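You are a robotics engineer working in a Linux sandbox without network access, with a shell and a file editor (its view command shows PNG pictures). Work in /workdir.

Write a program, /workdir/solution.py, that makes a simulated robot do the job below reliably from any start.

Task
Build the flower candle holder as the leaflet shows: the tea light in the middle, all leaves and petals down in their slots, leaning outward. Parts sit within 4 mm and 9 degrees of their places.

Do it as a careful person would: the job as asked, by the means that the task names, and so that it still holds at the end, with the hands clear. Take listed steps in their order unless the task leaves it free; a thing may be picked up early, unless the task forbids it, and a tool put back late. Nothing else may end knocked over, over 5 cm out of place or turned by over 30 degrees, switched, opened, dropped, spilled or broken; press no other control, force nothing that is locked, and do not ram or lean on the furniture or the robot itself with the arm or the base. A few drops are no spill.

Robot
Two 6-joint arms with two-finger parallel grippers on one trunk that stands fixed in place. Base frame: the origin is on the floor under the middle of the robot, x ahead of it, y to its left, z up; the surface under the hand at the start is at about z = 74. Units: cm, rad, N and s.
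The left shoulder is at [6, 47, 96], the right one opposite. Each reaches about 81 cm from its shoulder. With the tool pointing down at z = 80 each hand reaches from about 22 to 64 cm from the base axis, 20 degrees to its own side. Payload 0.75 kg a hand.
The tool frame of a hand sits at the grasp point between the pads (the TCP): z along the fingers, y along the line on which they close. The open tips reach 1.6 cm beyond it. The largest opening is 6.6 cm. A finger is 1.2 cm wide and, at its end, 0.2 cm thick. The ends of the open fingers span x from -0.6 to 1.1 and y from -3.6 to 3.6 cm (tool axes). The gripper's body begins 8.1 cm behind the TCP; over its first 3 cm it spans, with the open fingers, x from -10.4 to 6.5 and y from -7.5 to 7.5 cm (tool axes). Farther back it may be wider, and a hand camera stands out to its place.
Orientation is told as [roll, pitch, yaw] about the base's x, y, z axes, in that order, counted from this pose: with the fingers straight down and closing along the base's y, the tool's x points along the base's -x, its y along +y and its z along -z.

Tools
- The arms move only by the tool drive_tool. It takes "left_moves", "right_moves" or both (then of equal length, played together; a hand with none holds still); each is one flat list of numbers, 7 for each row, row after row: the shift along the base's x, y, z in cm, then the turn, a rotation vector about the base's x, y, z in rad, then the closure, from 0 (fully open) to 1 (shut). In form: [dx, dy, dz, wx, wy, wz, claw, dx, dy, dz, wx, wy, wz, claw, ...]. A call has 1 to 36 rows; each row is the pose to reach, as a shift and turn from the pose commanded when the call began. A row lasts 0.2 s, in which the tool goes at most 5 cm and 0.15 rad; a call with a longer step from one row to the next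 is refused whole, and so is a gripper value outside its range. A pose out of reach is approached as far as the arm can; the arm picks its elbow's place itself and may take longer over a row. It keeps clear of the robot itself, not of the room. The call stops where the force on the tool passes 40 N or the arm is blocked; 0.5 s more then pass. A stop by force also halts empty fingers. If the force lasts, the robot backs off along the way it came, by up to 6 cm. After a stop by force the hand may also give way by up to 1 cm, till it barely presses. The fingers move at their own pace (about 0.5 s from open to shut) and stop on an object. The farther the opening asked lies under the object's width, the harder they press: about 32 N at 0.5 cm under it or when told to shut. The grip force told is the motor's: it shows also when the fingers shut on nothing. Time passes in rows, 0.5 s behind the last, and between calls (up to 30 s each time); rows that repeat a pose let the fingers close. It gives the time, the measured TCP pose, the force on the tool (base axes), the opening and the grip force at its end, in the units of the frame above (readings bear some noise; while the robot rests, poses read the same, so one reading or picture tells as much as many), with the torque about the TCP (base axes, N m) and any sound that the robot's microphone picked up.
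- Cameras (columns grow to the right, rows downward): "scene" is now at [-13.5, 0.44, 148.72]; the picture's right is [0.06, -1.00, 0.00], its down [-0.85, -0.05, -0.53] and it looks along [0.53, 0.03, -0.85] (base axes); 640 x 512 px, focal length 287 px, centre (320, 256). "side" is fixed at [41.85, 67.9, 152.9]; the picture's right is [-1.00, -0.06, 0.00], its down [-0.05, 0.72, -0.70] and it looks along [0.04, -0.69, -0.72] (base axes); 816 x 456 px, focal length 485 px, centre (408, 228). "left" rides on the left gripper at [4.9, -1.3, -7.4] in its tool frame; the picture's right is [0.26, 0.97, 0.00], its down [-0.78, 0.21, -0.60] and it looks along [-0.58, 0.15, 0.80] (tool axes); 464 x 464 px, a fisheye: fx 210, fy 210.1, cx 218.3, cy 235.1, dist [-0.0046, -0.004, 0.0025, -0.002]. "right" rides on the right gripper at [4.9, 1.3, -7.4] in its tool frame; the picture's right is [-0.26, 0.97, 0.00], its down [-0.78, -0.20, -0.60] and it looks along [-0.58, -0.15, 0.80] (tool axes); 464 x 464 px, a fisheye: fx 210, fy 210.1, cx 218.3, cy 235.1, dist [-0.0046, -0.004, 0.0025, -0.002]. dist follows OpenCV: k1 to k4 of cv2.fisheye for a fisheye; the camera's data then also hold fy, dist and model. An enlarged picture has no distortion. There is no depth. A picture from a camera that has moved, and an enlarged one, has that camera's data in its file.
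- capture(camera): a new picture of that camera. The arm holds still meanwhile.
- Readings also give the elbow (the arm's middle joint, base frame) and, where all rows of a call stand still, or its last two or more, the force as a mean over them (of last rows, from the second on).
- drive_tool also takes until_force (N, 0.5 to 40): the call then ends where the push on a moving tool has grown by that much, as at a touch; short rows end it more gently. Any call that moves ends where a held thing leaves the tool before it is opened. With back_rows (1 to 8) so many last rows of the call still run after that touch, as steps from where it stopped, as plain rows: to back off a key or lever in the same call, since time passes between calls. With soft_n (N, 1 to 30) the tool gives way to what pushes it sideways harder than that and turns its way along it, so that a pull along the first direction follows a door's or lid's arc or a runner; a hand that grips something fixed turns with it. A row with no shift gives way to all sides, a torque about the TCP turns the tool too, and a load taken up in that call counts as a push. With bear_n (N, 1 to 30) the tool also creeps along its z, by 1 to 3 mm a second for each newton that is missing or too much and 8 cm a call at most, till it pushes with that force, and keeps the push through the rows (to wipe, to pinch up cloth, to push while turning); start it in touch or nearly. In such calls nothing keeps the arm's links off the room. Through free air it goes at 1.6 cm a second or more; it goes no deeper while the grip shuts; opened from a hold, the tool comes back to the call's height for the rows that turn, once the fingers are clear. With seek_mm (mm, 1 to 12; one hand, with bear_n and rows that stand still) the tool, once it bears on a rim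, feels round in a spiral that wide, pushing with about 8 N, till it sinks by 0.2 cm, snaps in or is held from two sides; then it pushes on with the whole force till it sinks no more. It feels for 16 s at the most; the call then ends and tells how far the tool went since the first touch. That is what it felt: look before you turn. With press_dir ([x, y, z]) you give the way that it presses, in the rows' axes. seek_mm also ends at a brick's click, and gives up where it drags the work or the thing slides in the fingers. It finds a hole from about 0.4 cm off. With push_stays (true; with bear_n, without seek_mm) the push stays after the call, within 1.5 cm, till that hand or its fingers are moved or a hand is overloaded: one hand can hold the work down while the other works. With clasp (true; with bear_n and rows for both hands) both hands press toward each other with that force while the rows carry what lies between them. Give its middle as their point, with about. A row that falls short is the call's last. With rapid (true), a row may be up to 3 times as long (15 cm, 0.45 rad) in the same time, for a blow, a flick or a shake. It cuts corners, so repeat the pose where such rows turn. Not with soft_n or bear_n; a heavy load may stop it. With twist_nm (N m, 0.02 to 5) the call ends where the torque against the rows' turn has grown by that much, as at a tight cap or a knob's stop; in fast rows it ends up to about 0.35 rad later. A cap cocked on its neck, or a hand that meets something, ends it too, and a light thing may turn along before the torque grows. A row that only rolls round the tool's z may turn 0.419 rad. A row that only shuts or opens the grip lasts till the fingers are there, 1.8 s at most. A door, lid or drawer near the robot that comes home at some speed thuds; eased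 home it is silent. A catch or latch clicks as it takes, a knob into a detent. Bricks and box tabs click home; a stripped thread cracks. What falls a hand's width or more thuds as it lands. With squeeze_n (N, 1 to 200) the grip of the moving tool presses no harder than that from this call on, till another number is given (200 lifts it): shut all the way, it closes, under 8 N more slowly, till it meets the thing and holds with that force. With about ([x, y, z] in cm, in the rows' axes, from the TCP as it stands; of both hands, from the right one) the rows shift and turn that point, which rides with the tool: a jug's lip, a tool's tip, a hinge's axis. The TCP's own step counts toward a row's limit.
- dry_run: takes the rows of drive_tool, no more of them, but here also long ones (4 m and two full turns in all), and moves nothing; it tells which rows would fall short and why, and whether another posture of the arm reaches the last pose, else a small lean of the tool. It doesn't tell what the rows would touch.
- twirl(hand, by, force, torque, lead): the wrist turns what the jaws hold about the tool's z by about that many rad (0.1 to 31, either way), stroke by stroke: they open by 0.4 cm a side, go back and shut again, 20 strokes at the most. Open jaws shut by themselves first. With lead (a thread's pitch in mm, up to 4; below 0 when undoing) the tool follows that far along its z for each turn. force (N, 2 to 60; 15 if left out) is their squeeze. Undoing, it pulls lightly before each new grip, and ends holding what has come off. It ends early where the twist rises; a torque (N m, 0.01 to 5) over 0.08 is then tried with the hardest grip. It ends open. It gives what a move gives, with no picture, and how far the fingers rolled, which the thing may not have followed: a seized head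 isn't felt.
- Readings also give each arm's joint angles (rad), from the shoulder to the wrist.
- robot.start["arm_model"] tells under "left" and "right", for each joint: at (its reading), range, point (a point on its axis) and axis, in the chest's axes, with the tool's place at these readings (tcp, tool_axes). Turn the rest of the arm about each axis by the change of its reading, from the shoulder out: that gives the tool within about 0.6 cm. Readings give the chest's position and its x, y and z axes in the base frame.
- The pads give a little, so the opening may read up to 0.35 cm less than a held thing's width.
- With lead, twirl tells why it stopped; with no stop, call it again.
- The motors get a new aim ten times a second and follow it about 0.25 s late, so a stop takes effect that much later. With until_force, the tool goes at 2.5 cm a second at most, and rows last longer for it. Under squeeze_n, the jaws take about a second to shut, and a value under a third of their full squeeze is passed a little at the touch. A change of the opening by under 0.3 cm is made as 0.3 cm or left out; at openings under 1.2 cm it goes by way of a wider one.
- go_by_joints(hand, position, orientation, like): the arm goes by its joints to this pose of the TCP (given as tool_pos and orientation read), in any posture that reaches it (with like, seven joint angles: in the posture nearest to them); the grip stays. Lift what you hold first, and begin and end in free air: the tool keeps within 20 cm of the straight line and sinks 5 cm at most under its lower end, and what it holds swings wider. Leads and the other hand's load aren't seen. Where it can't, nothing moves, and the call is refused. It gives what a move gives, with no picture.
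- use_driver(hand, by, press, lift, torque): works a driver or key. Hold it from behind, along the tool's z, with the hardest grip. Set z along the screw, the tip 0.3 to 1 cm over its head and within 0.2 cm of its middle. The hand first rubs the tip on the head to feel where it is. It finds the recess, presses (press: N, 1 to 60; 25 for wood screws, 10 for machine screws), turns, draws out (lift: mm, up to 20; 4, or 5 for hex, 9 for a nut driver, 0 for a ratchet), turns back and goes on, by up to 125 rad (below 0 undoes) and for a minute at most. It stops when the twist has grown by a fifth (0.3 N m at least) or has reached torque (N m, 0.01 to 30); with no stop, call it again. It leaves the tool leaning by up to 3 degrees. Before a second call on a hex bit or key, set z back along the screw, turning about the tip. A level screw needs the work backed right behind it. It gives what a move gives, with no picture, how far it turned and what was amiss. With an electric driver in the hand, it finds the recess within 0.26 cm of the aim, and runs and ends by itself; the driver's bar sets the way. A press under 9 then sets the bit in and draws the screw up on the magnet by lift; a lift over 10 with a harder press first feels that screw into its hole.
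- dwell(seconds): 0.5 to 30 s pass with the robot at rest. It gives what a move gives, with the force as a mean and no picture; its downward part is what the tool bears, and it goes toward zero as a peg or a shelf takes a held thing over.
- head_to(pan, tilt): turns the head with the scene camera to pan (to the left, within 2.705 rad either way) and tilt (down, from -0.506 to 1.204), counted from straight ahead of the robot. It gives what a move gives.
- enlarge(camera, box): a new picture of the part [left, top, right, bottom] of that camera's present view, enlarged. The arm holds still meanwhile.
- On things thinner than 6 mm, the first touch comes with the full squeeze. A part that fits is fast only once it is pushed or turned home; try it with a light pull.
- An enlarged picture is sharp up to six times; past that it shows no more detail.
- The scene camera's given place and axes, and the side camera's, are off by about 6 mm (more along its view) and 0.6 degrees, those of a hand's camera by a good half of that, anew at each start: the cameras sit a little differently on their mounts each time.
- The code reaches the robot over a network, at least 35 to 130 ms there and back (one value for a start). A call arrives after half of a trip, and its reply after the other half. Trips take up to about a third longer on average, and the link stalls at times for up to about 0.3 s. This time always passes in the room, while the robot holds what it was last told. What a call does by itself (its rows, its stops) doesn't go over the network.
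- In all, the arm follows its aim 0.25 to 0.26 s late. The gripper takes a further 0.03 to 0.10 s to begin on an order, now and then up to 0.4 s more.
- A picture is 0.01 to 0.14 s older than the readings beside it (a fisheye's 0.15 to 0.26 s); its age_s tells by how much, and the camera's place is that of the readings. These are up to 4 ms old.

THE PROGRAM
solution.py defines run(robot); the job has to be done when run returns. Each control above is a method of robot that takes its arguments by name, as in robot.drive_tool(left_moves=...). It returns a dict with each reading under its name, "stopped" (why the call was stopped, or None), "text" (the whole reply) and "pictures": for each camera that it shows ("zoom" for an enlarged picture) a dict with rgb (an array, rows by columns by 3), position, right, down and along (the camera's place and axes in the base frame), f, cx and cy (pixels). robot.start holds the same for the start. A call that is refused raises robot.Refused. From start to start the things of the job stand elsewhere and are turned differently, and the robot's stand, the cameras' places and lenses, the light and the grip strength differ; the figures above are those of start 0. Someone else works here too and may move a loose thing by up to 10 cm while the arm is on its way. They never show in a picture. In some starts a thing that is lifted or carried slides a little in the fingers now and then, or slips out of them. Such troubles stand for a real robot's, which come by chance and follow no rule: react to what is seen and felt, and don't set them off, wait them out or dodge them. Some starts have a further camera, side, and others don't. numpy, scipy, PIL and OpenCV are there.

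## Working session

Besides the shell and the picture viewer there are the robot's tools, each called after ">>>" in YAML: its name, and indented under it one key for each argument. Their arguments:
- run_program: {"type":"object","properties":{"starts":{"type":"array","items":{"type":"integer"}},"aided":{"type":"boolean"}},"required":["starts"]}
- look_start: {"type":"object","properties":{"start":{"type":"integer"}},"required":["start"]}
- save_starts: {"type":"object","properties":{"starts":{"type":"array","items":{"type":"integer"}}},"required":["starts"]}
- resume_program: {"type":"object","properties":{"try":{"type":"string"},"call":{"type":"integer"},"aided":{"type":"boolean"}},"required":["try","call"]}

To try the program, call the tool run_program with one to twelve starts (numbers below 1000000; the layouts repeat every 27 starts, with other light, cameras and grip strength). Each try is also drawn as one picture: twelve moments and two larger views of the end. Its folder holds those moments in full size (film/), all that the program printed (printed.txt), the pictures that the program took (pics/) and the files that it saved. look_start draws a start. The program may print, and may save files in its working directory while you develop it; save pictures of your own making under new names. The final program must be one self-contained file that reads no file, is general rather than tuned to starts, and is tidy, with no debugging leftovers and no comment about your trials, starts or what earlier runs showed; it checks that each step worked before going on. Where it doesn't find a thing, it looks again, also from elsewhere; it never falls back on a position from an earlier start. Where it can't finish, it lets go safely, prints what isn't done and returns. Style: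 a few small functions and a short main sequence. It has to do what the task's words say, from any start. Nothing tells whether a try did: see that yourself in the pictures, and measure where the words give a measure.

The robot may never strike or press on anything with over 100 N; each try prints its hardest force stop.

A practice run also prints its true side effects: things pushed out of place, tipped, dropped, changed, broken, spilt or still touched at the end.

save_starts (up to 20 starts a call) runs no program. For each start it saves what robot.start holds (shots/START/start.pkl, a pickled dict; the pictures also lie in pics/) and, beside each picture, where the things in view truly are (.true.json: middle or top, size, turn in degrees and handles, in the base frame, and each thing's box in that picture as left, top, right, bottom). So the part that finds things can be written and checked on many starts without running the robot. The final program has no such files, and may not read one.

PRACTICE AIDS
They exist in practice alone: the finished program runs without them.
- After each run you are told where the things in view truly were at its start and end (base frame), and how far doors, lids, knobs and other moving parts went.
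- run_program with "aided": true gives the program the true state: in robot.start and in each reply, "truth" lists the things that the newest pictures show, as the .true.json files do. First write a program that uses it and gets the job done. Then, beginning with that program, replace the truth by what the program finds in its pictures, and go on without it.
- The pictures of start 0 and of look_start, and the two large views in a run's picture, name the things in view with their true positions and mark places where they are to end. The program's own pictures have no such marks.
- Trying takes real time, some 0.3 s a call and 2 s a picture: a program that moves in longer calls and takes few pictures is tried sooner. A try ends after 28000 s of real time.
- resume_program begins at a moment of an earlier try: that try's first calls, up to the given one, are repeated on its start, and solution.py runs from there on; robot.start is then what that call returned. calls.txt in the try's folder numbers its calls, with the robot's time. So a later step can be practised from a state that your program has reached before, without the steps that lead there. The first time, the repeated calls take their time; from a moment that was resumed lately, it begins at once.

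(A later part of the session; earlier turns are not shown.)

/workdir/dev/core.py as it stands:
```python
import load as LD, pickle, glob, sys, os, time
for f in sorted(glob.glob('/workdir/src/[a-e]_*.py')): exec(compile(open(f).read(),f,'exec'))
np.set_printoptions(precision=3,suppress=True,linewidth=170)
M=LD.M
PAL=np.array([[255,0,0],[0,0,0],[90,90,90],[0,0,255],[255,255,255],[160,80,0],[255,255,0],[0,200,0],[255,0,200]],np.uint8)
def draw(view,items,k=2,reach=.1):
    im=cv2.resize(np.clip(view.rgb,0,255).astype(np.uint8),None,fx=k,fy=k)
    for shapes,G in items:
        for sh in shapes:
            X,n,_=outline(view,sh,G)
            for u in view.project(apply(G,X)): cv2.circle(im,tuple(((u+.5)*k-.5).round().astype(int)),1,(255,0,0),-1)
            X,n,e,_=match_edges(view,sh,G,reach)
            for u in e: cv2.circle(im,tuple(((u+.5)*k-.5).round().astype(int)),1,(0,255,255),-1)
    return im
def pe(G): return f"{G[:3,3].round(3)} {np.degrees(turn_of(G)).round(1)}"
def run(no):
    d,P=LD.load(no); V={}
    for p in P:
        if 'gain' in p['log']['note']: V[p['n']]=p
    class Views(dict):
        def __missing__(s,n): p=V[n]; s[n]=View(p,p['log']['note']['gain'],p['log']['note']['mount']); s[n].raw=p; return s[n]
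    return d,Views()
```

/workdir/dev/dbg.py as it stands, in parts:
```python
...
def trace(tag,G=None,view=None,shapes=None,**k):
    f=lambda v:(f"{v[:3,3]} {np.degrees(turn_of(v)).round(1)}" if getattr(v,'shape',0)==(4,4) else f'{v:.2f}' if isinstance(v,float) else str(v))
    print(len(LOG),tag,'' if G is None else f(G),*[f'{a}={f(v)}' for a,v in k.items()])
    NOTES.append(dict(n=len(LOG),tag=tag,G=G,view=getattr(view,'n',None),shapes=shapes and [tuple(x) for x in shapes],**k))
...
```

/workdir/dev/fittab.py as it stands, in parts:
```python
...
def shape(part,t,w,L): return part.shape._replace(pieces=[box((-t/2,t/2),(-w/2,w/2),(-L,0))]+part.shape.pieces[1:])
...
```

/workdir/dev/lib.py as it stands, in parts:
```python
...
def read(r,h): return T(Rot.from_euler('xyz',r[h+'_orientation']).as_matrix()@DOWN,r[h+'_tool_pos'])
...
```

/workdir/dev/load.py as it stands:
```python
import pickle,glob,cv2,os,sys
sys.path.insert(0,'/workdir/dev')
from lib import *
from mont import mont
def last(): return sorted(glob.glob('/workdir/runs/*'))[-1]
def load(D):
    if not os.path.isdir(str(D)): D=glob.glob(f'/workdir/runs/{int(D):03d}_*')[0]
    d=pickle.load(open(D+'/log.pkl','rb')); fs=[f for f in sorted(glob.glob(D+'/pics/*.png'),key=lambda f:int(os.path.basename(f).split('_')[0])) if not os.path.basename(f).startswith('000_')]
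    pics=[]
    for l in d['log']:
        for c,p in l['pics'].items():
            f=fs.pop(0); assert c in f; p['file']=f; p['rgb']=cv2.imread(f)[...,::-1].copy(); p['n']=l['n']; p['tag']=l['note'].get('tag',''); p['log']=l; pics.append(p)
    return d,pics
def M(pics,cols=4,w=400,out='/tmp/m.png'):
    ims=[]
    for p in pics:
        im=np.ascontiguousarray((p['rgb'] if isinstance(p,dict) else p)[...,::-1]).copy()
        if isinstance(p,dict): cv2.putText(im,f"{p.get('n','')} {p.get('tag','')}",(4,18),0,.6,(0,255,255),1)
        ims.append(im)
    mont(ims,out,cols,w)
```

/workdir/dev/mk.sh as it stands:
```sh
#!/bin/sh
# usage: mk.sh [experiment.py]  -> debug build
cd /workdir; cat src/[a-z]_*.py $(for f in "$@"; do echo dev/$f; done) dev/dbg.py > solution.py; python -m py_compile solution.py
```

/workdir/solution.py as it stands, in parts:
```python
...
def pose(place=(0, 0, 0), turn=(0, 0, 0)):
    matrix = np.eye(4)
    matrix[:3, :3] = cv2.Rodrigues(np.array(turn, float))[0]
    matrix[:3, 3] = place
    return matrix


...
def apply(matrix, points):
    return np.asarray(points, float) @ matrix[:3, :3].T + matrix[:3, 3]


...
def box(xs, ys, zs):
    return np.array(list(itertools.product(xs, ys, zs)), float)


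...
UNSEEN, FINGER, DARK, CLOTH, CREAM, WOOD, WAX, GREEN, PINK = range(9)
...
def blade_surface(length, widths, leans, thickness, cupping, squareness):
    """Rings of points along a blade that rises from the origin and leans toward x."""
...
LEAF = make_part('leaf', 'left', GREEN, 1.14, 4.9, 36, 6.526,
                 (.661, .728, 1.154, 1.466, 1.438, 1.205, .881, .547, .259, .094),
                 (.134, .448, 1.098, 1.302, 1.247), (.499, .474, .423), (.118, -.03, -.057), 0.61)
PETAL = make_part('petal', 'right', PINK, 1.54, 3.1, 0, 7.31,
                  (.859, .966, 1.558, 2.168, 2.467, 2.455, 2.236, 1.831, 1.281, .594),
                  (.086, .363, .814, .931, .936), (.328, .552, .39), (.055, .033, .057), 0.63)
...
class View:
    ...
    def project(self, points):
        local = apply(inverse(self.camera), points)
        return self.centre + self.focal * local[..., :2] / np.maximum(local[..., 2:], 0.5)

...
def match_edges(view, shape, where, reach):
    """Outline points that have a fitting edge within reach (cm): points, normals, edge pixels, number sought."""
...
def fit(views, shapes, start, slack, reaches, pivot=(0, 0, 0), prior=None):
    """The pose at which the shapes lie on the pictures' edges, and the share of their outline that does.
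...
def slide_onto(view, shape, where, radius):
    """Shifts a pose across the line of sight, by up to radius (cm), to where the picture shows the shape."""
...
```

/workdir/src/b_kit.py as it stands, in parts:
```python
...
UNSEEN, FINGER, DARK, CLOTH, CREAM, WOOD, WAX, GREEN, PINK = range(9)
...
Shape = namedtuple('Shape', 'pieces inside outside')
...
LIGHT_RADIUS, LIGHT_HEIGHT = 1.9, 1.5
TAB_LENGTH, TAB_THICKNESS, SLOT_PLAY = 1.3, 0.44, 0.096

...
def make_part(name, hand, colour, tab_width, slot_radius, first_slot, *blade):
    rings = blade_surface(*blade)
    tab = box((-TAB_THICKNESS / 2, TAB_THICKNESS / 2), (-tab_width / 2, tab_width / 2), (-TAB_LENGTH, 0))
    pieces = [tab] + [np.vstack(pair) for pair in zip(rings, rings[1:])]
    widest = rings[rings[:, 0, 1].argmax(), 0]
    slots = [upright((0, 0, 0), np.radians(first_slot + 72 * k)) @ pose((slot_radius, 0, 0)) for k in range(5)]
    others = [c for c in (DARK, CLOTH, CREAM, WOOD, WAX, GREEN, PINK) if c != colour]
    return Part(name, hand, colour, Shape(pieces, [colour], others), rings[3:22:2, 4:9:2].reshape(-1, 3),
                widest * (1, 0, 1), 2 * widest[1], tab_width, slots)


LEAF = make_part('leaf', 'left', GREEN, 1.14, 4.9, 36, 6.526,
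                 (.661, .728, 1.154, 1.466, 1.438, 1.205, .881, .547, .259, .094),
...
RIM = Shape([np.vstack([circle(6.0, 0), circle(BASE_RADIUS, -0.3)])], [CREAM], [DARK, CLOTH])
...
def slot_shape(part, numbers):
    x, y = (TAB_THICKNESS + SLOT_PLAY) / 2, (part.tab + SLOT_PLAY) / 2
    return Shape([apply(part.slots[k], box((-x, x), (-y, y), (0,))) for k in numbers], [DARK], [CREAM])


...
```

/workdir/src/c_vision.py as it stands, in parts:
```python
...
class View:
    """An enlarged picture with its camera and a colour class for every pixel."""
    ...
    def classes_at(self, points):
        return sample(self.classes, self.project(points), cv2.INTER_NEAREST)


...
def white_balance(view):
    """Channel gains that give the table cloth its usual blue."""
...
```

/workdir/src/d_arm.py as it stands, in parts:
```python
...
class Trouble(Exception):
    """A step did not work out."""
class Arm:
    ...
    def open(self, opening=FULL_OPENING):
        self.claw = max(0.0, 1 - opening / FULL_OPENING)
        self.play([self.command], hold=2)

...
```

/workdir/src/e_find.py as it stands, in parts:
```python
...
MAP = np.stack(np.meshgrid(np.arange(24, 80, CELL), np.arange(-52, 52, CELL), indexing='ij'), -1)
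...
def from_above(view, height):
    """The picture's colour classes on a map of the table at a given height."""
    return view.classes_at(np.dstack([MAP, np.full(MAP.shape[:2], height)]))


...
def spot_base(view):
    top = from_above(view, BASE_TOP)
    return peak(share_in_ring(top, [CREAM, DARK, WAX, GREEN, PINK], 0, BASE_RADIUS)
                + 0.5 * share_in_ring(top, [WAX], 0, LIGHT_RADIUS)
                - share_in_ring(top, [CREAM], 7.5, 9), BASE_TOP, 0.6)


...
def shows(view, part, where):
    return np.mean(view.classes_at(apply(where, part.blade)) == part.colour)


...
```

View /tmp/m.png

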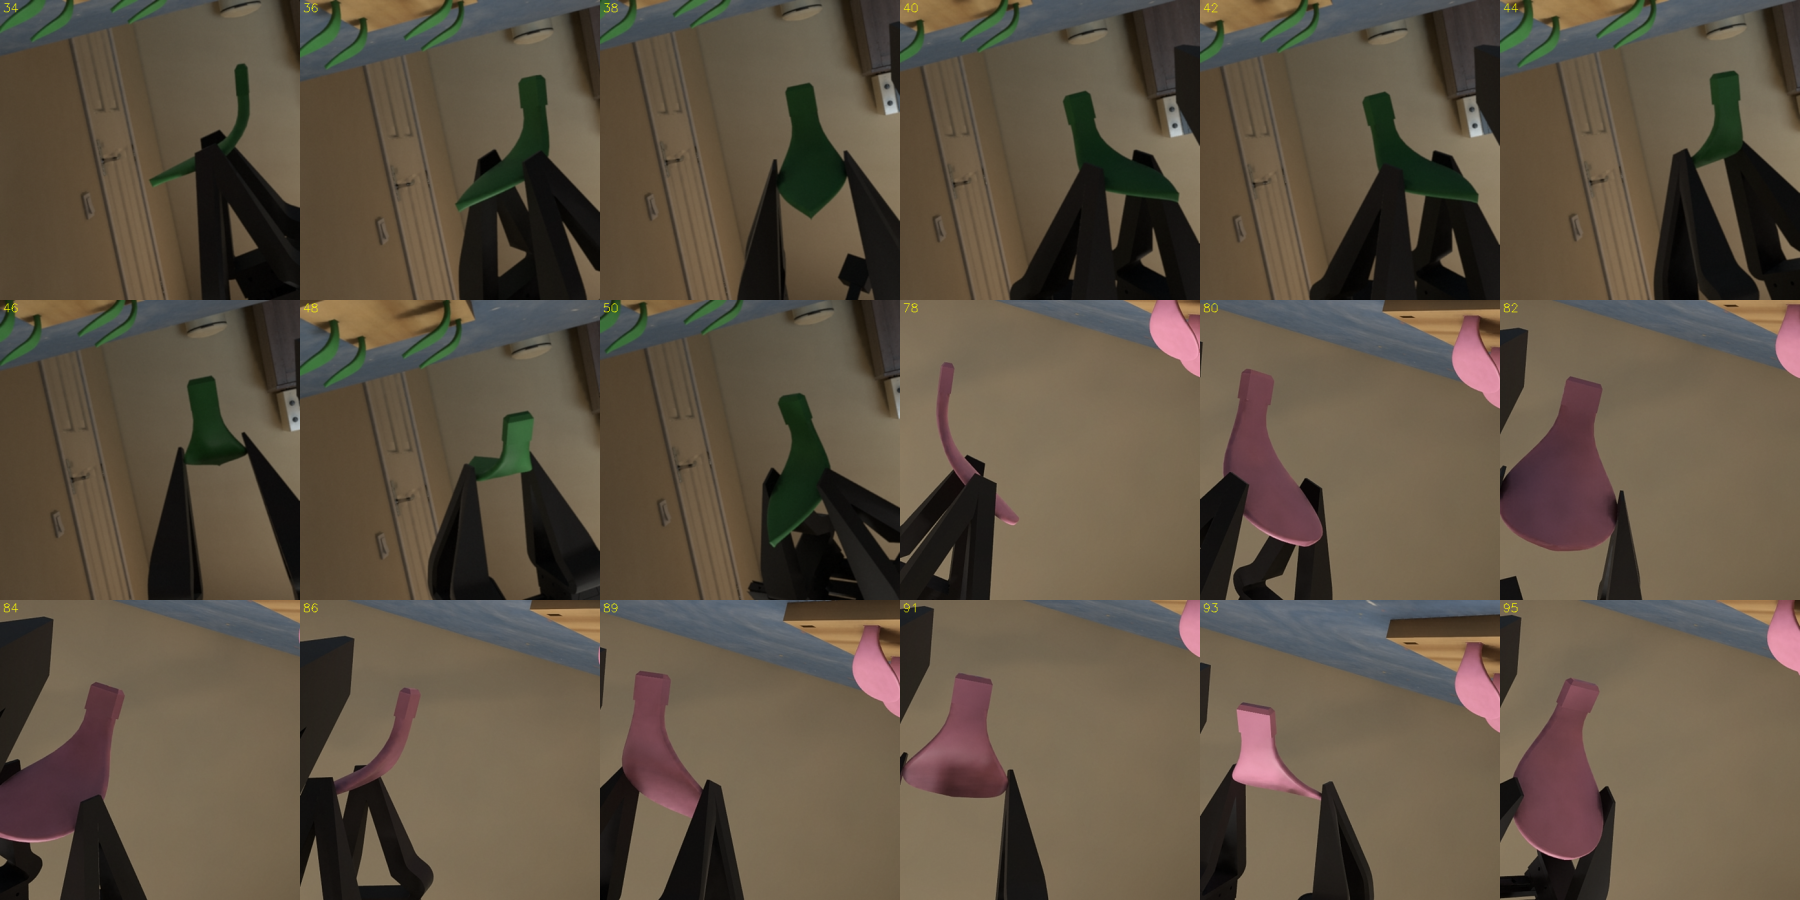

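```bash
cd /workdir/dev; python -c "
from core import *
d,V=run(12)
out=[]
for n,(x,y) in {34:(242,80),38:(200,100),46:(202,92),48:(217,128),78:(46,78),82:(83,95),91:(74,92),93:(56,120)}.items():
    im=V[n].raw['rgb']; x=int(x*464/300); y=int(y*464/300); c=im[y-45:y+45,x-45:x+45].astype(np.float32); c=np.clip(c*(200/np.percentile(c,99)),0,255).astype(np.uint8)
    out.append(cv2.resize(c,(450,450),interpolation=cv2.INTER_CUBIC)); print(V[n].focal)
M(out,4,400)
"
```

```text
923.5
911.0
909.9
909.9
926.9
915.5
915.5
911.0
```

View /tmp/m.png

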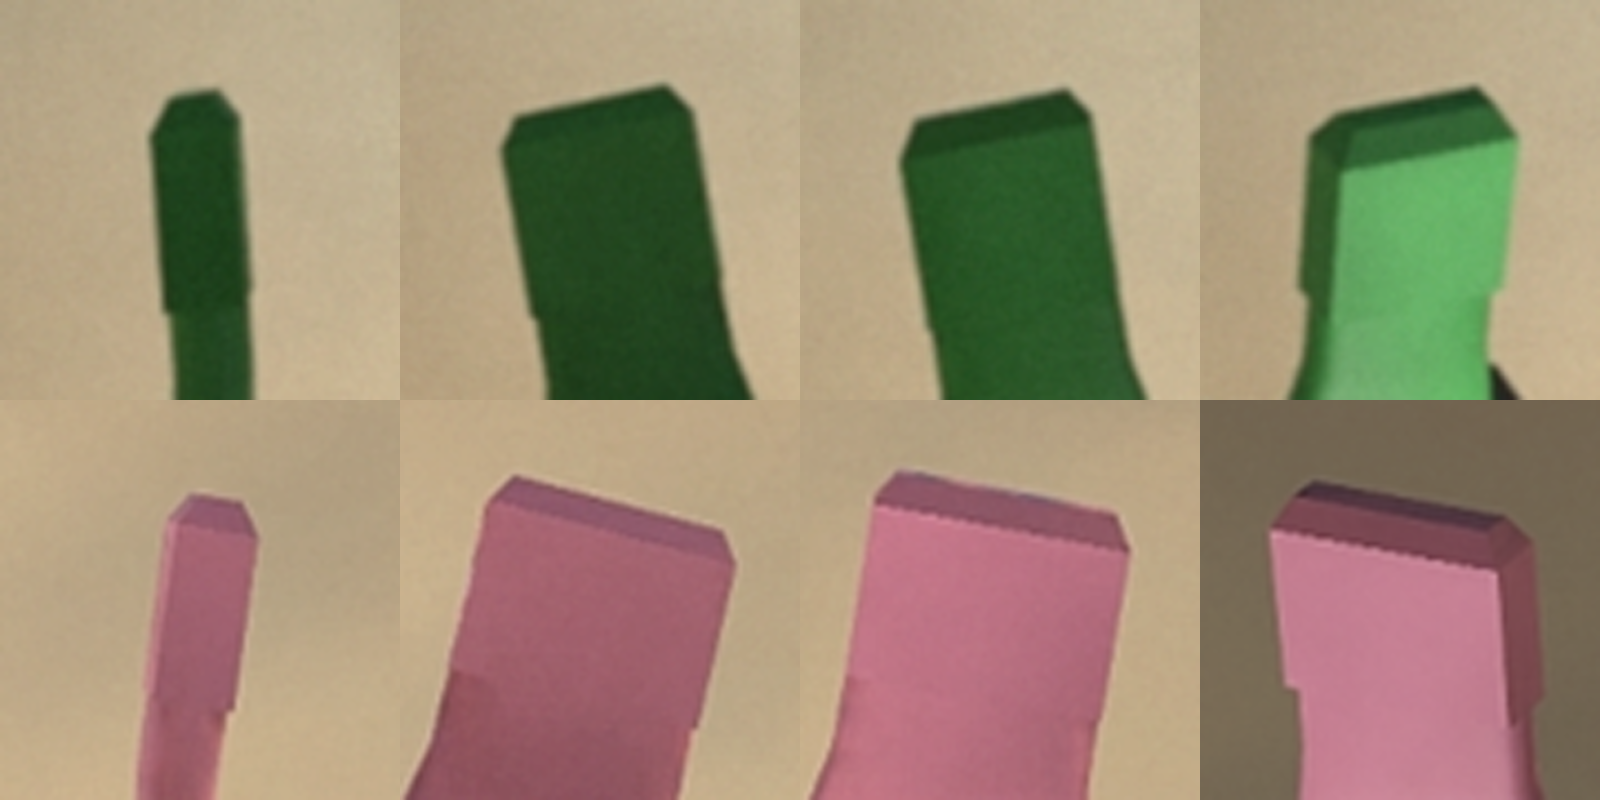

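```bash
cd /workdir
cd dev; cat > fitshape2.py <<'EOF'
from core import *
from scipy.optimize import least_squares
import scipy.sparse as sp
d,V=run(12); name=sys.argv[1]; part=LEAF if name=='leaf' else PETAL
g=np.array({'leaf':[6.526,.661,.728,1.154,1.466,1.438,1.205,.881,.547,.259,.094,.134,.448,1.098,1.302,1.247,.499,.474,.423,.118,-.03,-.057,.61,.5,1.2,1.4,.12,.2,0],
 'petal':[7.31,.859,.966,1.558,2.168,2.467,2.455,2.236,1.831,1.281,.594,.086,.363,.814,.931,.936,.328,.552,.39,.055,.033,.057,.63,.5,1.6,1.4,.12,.2,0]}[name]); g[1]-=.08; g0=g.copy()
def verts(g):
    rings=blade_surface(g[0],g[1:11],g[11:16],g[16:19],g[19:22],g[22]); t,w,L,c,h=g[23:28]
    tab=np.vstack([box((-t/2,t/2),(-w/2,w/2),(0,h-L)),box((c-t/2,t/2-c),(c-w/2,w/2-c),(-L,))])
    return np.vstack([tab,rings.reshape(-1,3)+[g[28]*0,0,0]])
IDS=[np.arange(12)]+[12+np.arange(24*k,24*k+48) for k in range(29)]
def shp(g,blade=False): X=verts(g); return part.shape._replace(pieces=[X[i] for i in IDS[blade:]])
def bary(g,pts):
    "sparse weights on model vertices"
    X=verts(g); rows=[];cols=[];vals=[]
    from scipy.spatial import cKDTree
    tr=cKDTree(X)
    for r,p in enumerate(pts):
        c=np.unique(np.r_[tr.query(p,40)[1],np.arange(12)]); a,b=np.triu_indices(len(c),1); A=X[c[a]]; D=X[c[b]]-A
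        t=np.clip(((p-A)*D).sum(1)/((D*D).sum(1)+1e-12),0,1); j=np.linalg.norm(A+t[:,None]*D-p,axis=1).argmin()
        rows+=[r,r]; cols+=[c[a[j]],c[b[j]]]; vals+=[1-t[j],t[j]]
    return sp.csr_matrix((vals,(rows,cols)),shape=(len(pts),len(X)))
lo,hi=(0,55) if name=='leaf' else (55,100)
G=[]
for n in d['notes']:
    if not lo<n['n']<hi: continue
    if n['tag']=='other' and n['n']!=42:
        v=V[n['view']]; v.classes[(v.classes==FINGER)]=FINGER
        W=slide_onto(v,shp(g),n['G'],4); W,s=fit([v],[shp(g)],W,(3,3,3,2,2,2),(.6,.4,.3,.2,.1,.05),part.waist); G.append([[v],W,False]); print(n['n'],round(s,2),end=' ')
    if n['tag']=='own': G.append([[V[n['view']],V[n['view']+1]],n['G'],False])
    if n['tag']=='stand': G.append([[V[n['view']]],n['G'],True])
print()
for it,reach in enumerate([.2,.15,.1,.08,.06,.05,.04,.04]):
    obs=[]
    for i,(vs,W,bl) in enumerate(G):
        for v in vs:
            X,n,e,_=match_edges(v,shp(g,bl),W,reach)
            if bl: ok=X[:,2]>.4; X,n,e=X[ok],n[ok],e[ok]
            obs.append((i,v,bary(g,X),n,e))
    ng=len(g)
    def res(x):
        X=verts(x[:ng]); Ws=[W@pose(y[3:],y[:3]) for (_,W,_),y in zip(G,x[ng:].reshape(-1,6))]
        return np.concatenate([((v.project(apply(Ws[i],B@X))-e)*n).sum(1) for i,v,B,n,e in obs]+[(x[:ng]-g0)*2,x[ng:]*2,np.full(100,(X[:,1].max()*2-{'leaf':3,'petal':5}[name])*20)])
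    r=least_squares(res,np.r_[g,np.zeros(6*len(G))],loss='soft_l1' if it<3 else 'cauchy',f_scale=.6,max_nfev=6,x_scale='jac'); g=r.x[:ng]
    for k,y in enumerate(r.x[ng:].reshape(-1,6)): G[k][1]=G[k][1]@pose(y[3:],y[:3])
    print(it,len(r.fun),np.median(np.abs(r.fun)).round(3),np.percentile(np.abs(r.fun),90).round(2),g[23:28],flush=True)
X=verts(g); print(np.round(g,3).tolist()); print(X.min(0),X.max(0),X[X[:,1].argmax()])
for (vs,W,bl),n in zip(G,[n for n in d['notes'] if lo<n['n']<hi and n['tag'] in('other','own','stand') and n['n']!=42]):
    if n['tag']!='other': print(n['tag'],pe(W))
M([draw(v,[([shp(g,bl)],W)],reach=.03) for vs,W,bl in G for v in vs][2:14],4,450,f'/tmp/m_{name}.png')
EOF
(python fitshape2.py leaf > /tmp/l.txt 2>&1 &  python fitshape2.py petal > /tmp/p.txt 2>&1; wait); cat /tmp/l.txt /tmp/p.txt
```

```text
34 0.4 36 0.43 38 0.71 40 0.51 44 0.41 46 0.73 48 0.54 50 0.34 
0 3046 0.36 2.03 [0.521 1.201 1.394 0.136 0.187]
1 3039 0.34 1.32 [0.55  1.216 1.359 0.113 0.243]
2 3076 0.27 0.92 [0.519 1.23  1.304 0.119 0.218]
3 3084 0.184 0.91 [0.508 1.211 1.262 0.116 0.207]
4 3056 0.169 0.84 [0.509 1.205 1.255 0.121 0.209]
5 3030 0.163 0.79 [0.511 1.205 1.275 0.121 0.205]
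6 3042 0.161 0.75 [0.51  1.205 1.294 0.123 0.202]
7 3033 0.156 0.75 [0.511 1.204 1.298 0.124 0.204]
[6.5, 0.621, 0.743, 1.166, 1.484, 1.433, 1.21, 0.871, 0.522, 0.237, 0.106, -0.106, 0.502, 1.107, 1.248, 1.324, 0.511, 0.432, 0.386, -0.006, -0.004, -0.146, 0.588, 0.511, 1.204, 1.298, 0.124, 0.204, 0.0]
[-0.266 -1.5   -1.298] [4.53  1.5   3.834] [1.523 1.5   2.671]
stand [42.864 19.224 75.859] [ 4.5  4.4 -3.1]
stand [42.702 18.805 75.672] [ 3.9  2.9 -4. ]
stand [42.757 18.503 75.65 ] [ 4.1  2.  -4. ]
own [42.735 18.648 78.25 ] [ 6.2  1.  -3.9]
own [37.98   2.236 88.308] [ -7.7 -14.1 -58.3]
78 0.44 80 0.41 82 0.76 84 0.54 86 0.28 89 0.49 91 0.8 93 0.77 95 0.44 
0 3862 0.339 1.28 [0.517 1.614 1.371 0.115 0.204]
1 3910 0.262 0.96 [0.519 1.626 1.323 0.115 0.215]
2 3981 0.24 0.91 [0.508 1.619 1.306 0.111 0.215]
3 3984 0.212 0.88 [0.499 1.615 1.303 0.115 0.212]
4 3998 0.214 0.86 [0.498 1.614 1.3   0.116 0.209]
5 4008 0.213 0.85 [0.496 1.614 1.301 0.117 0.208]
6 4009 0.215 0.85 [0.496 1.613 1.303 0.117 0.209]
7 3986 0.206 0.83 [0.494 1.612 1.303 0.117 0.208]
[7.307, 0.819, 0.997, 1.582, 2.203, 2.489, 2.448, 2.236, 1.819, 1.282, 0.562, 0.003, 0.356, 0.826, 0.948, 0.953, 0.504, 0.645, 0.52, 0.057, 0.032, 0.076, 0.863, 0.494, 1.612, 1.303, 0.117, 0.208, 0.0]
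[-0.255 -2.5   -1.303] [4.329 2.5   5.642] [1.961 2.5   4.121]
stand [ 50.98  -29.672  75.738] [ -4.6   1.6 -28.8]
stand [ 50.8   -29.427  75.621] [ -0.7   0.7 -22.1]
stand [ 50.722 -29.159  75.752] [ -2.6   2.9 -25.5]
own [ 50.722 -29.218  78.196] [ -2.1   1.3 -24.7]
own [37.894 -2.124 88.323] [  7.9 -16.1  58.5]
```

View /tmp/m_leaf.png

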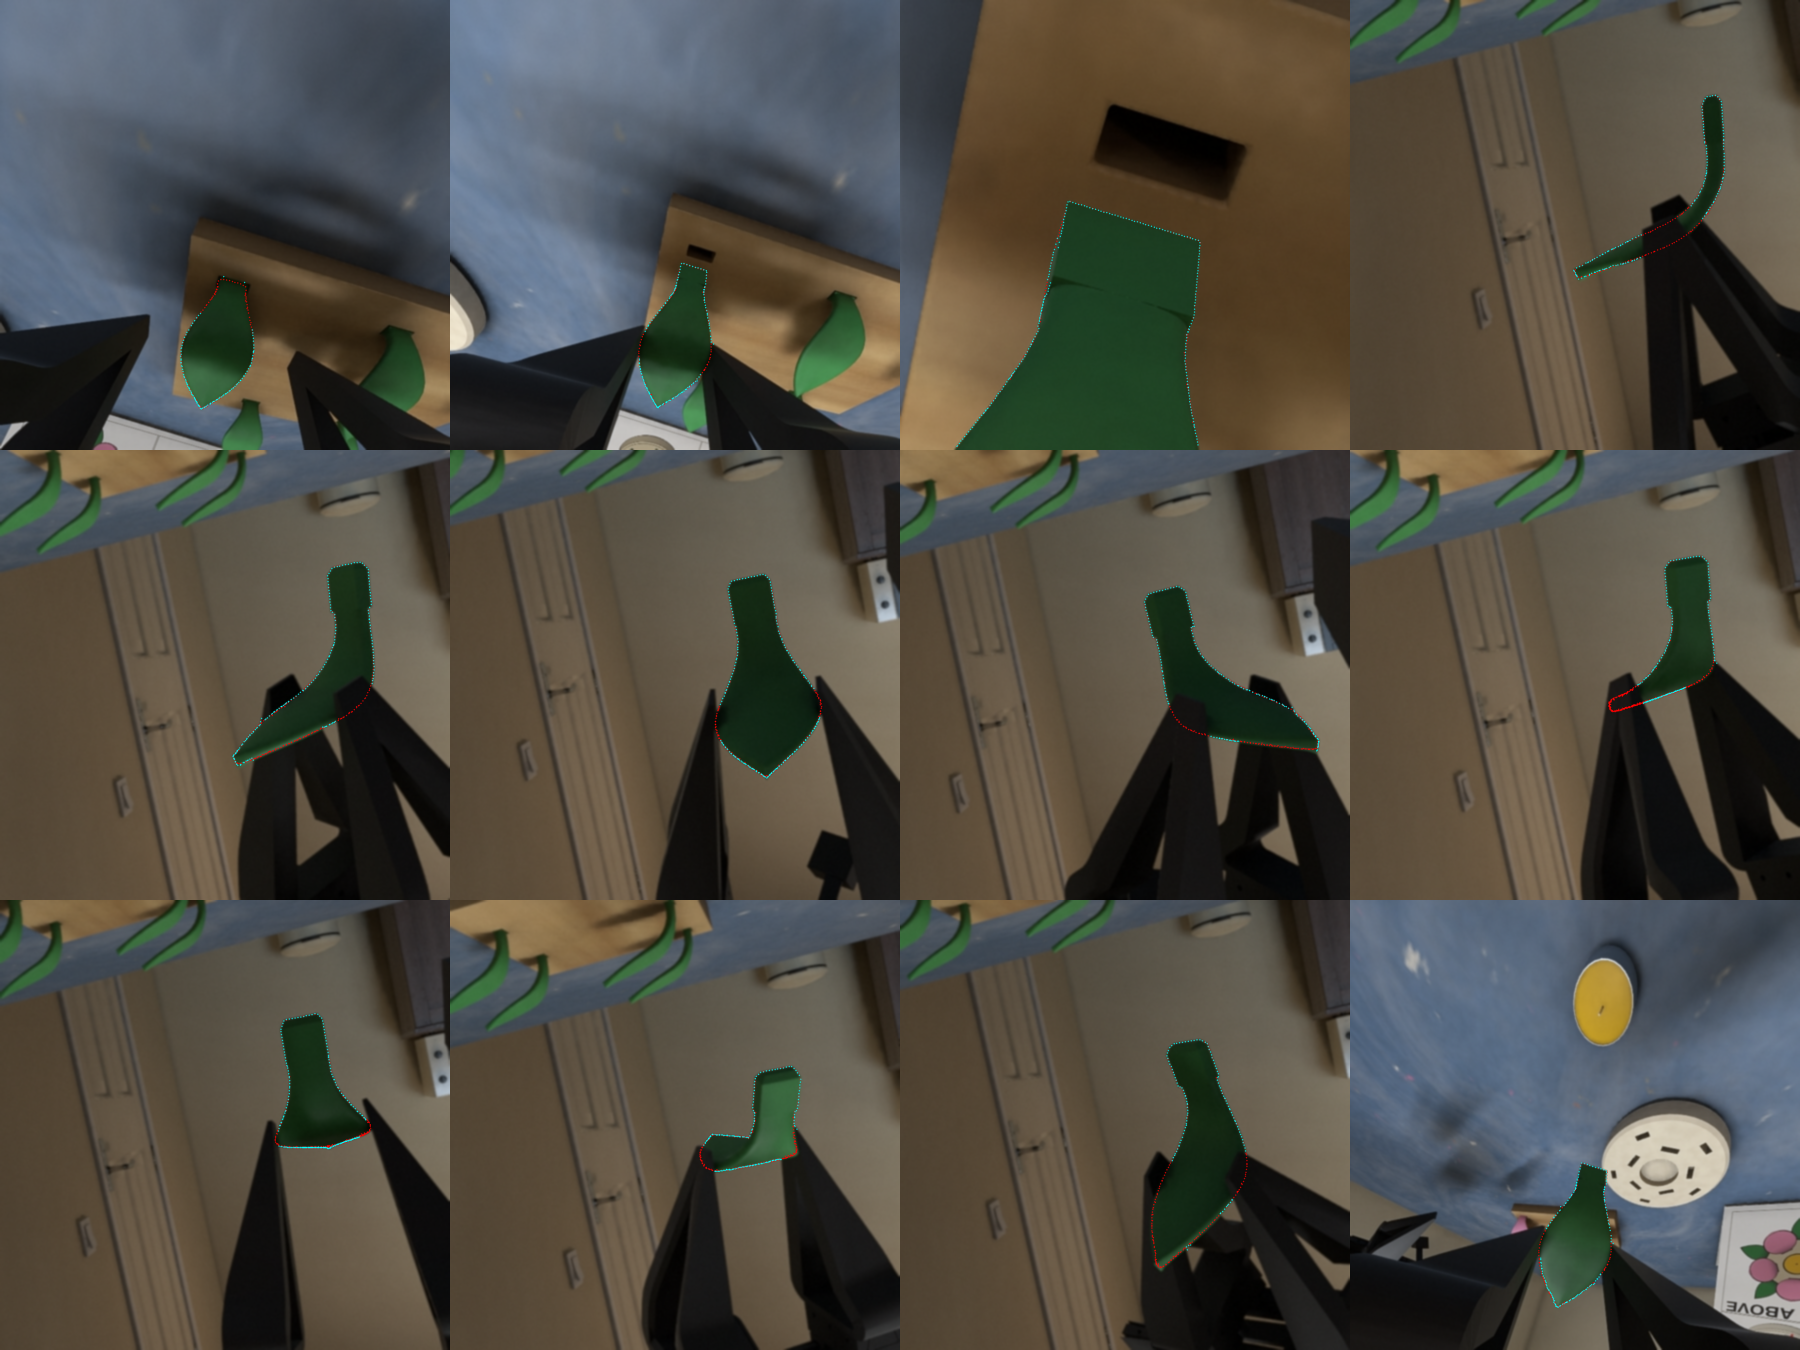

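```bash
cd /workdir/src; python - <<'EOF'
s=open('b_kit.py').read()
s=s.replace("TAB_LENGTH, TAB_THICKNESS, SLOT_PLAY = 1.3, 0.44, 0.096","TAB_LENGTH, TAB_THICKNESS, SLOT_PLAY = 1.3, 0.5, 0.04")
s=s.replace("""    tab = box((-TAB_THICKNESS / 2, TAB_THICKNESS / 2), (-tab_width / 2, tab_width / 2), (-TAB_LENGTH, 0))
""","""    tab = np.vstack([slab(TAB_THICKNESS, tab_width, (0, 0.2 - TAB_LENGTH)),
                     slab(TAB_THICKNESS - 0.24, tab_width - 0.24, (-TAB_LENGTH,))])
""")
a=s.index("LEAF = make_part"); b=s.index("RIM = ")
s=s[:a]+"""LEAF = make_part('leaf', 'left', GREEN, 1.2, 4.9, 36, 6.5,
                 (.621, .743, 1.166, 1.484, 1.433, 1.21, .871, .522, .237, .106),
                 (-.106, .502, 1.107, 1.248, 1.324), (.511, .432, .386), (-.006, -.004, -.146), 0.59)
PETAL = make_part('petal', 'right', PINK, 1.6, 3.1, 0, 7.307,
                  (.819, .997, 1.582, 2.203, 2.489, 2.448, 2.236, 1.819, 1.282, .562),
                  (.003, .356, .826, .948, .953), (.504, .645, .52), (.057, .032, .076), 0.86)

"""+s[b:]
s=s.replace("""    x, y = (TAB_THICKNESS + SLOT_PLAY) / 2, (part.tab + SLOT_PLAY) / 2
    return Shape([apply(part.slots[k], box((-x, x), (-y, y), (0,))) for k in numbers], [DARK], [CREAM])""","""    mouth = slab(TAB_THICKNESS + SLOT_PLAY, part.tab + SLOT_PLAY, (0,))
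    return Shape([apply(part.slots[k], mouth) for k in numbers], [DARK], [CREAM])""")
open('b_kit.py','w').write(s)
s=open('a_geometry.py').read()
s+="""
def slab(length, width, heights):
    return box((-length / 2, length / 2), (-width / 2, width / 2), heights)

"""
open('a_geometry.py','w').write(s)
EOF
cat >> e_find.py <<'EOF'

def base_shapes(empty):
    return [RIM] + [slot_shape(part, empty[part.name]) for part in (LEAF, PETAL)]


def slot_signs(view, part, slot):
    """How clearly a slot shows as empty, and as filled."""
    mouth = view.classes_at(apply(slot, slab(0.15, part.tab - 0.5, (0,))))
    return np.mean(mouth == DARK), shows(view, part, slot)


def find_base(view):
    """The base's pose and the numbers of its empty slots, from a hand camera's view without prior knowledge."""
    middle = spot_base(view)
    if middle is None:
        raise Trouble('the base is not in view')
    base = fit([view], [RIM], pose(middle), (1, 1, 0.1, 3, 3, 2), (1.5, 1.2, 0.9, 0.6, 0.4, 0.2))[0]
    base = max((base @ pose(turn=(0, 0, np.radians(yaw))) for yaw in range(-36, 36, 2)), key=lambda turned: sum(
        max(slot_signs(view, part, turned @ slot)) for part in (LEAF, PETAL) for slot in part.slots))
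    empty = {part.name: [k for k, slot in enumerate(part.slots) if shows(view, part, base @ slot) < 0.4]
             for part in (LEAF, PETAL)}
    base, share = fit([view], base_shapes(empty), base, (2, 2, 4, 1, 1, 1), (0.3, 0.2, 0.1, 0.05))
    trace('base', base, share=share, empty=empty, view=view, shapes=base_shapes(empty))
    if share < 0.3:
        raise Trouble('the base is not clearly seen')
    return base, empty

EOF
cd ../dev; cat >> core.py <<'EOF'
def trace(*a,**k): pass
EOF
cat > tbase.py <<'EOF'
from core import *
d,V=run(12); out=[]
for n in(107,116,120):
    t=time.time(); B,E=find_base(V[n]); vs=[V[n]]+([V[k] for k in range(108,113)] if n==107 else [])
    B,s=fit(vs,base_shapes(E),B,(2,2,4,1,1,1),(.1,.05,.03)); print(n,pe(B),E,round(s,2),round(time.time()-t,2))
    for v in vs:
        r=[]
        for sh in base_shapes(E):
            X,nn,e,_=match_edges(v,sh,B,.06); px=v.project(apply(B,X)); g=((e-px)*nn).sum(1)
            pull=np.stack([((v.project(apply(B,X+st))-px)*nn).sum(1) for st in .01*np.eye(3)[:2]],1)/.01; g=g/np.linalg.norm(pull,axis=1)
            r.append((len(g),np.percentile(g,[25,50,75]).round(3).tolist() if len(g) else 0))
        print('   ',int(v.focal),r)
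    out+=[draw(v,[(base_shapes(E),B)]) for v in vs[:4]]
M(out,3,560)
EOF
python tbase.py
```

```text
107 [50.106 -1.88  75.817] [-2.6 -0.6 -3.8] {'leaf': [0, 1, 2, 3, 4], 'petal': [0, 1, 2, 3, 4]} 0.91 0.27
    231 [(121, [-0.015, -0.007, -0.002]), (130, [-0.011, -0.002, 0.001]), (156, [-0.02, -0.006, 0.002])]
    648 [(19, [0.002, 0.004, 0.007]), (129, [0.001, 0.003, 0.005]), (208, [0.002, 0.004, 0.005])]
    666 [(8, [-0.003, -0.003, -0.001]), (82, [0.003, 0.006, 0.006]), (176, [0.002, 0.005, 0.008])]
    922 [(23, [0.007, 0.009, 0.012]), (64, [-0.004, 0.002, 0.003]), (167, [0.003, 0.004, 0.005])]
    906 [(24, [0.0, 0.002, 0.003]), (101, [-0.0, 0.001, 0.005]), (180, [0.0, 0.002, 0.005])]
    502 [(0, 0), (119, [0.003, 0.005, 0.006]), (131, [0.002, 0.004, 0.007])]
116 [50.554 -1.962 76.102] [-2.5 -1.4 -4.6] {'leaf': [0, 1, 2, 3, 4], 'petal': [0, 1, 2, 3, 4]} 0.88 0.12
    231 [(145, [0.0, 0.003, 0.009]), (135, [-0.013, -0.005, -0.0]), (150, [-0.013, -0.007, -0.003])]
120 [49.987 -2.146 75.591] [-3.1 -0.4 -3.8] {'leaf': [0, 1, 2, 3, 4], 'petal': [0, 1, 2, 3, 4]} 0.88 0.12
    231 [(121, [0.0, 0.003, 0.012]), (148, [-0.016, -0.004, 0.001]), (160, [-0.016, -0.006, -0.003])]
```

View /tmp/m.png

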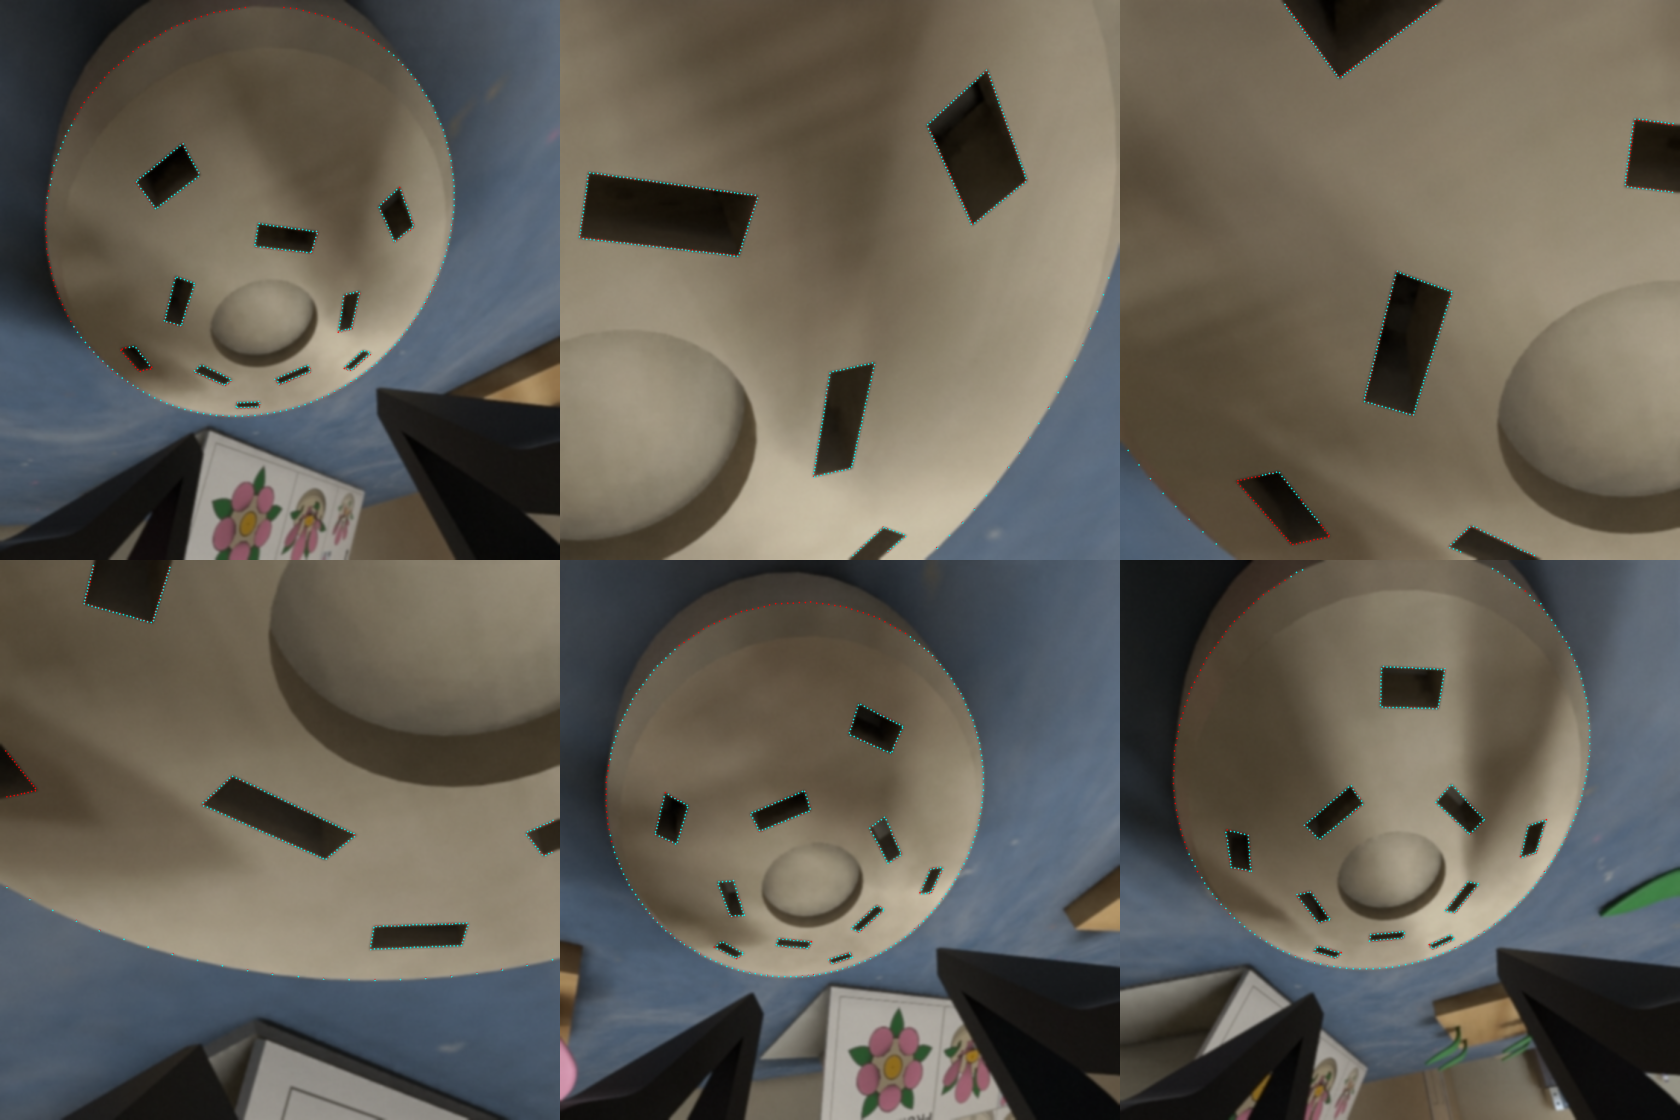

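```bash
cd /workdir/dev; cat > ttea.py <<'EOF'
from core import *
out=[]
for s in(2,3,5,9,17,24):
    d,P=LD.load(f'/workdir/runs/011_start{s}'); v=View(P[1],white_balance(View(P[1])))
    top=from_above(v,74.0); e=MAP[:,0,0][(top[:,150:270]==CLOTH).mean(1)>.5]; tr=P[1]['log']['reply']['truth']
    g=np.stack(np.meshgrid(np.arange(5,110,.25),np.arange(-10,10,.5),indexing='ij'),-1); c=v.classes_at(np.dstack([g,np.full(g.shape[:2],74.)])); e=g[:,0,0][(c==CLOTH).mean(1)>.5]
    print(s,e.min(),e.max(),(spot_base(v)-[t for t in tr if t['name']=='flower base'][0]['centre'])[0].round(1))
d,V=run(12)
for n in(51,96): 
    im=V[n].raw['rgb']; m=np.argwhere(V[n].classes==WAX); 
    if len(m): y,x=np.median(m,0).astype(int); out.append(cv2.resize(im[max(0,y-70):y+70,max(0,x-70):x+70],(560,560),interpolation=cv2.INTER_CUBIC))
out.append(V[123].raw['rgb'] if 123 in [l['n'] for l in d['log'] if l['pics']] else out[0])
M(out,3,560)
EOF
python ttea.py
```

```text
2 5.0 94.25 -0.2
3 5.5 96.0 0.5
5 5.75 70.5 0.9
9 6.25 92.0 -1.6
17 5.0 93.25 -0.2
24 5.5 91.25 -1.8
```

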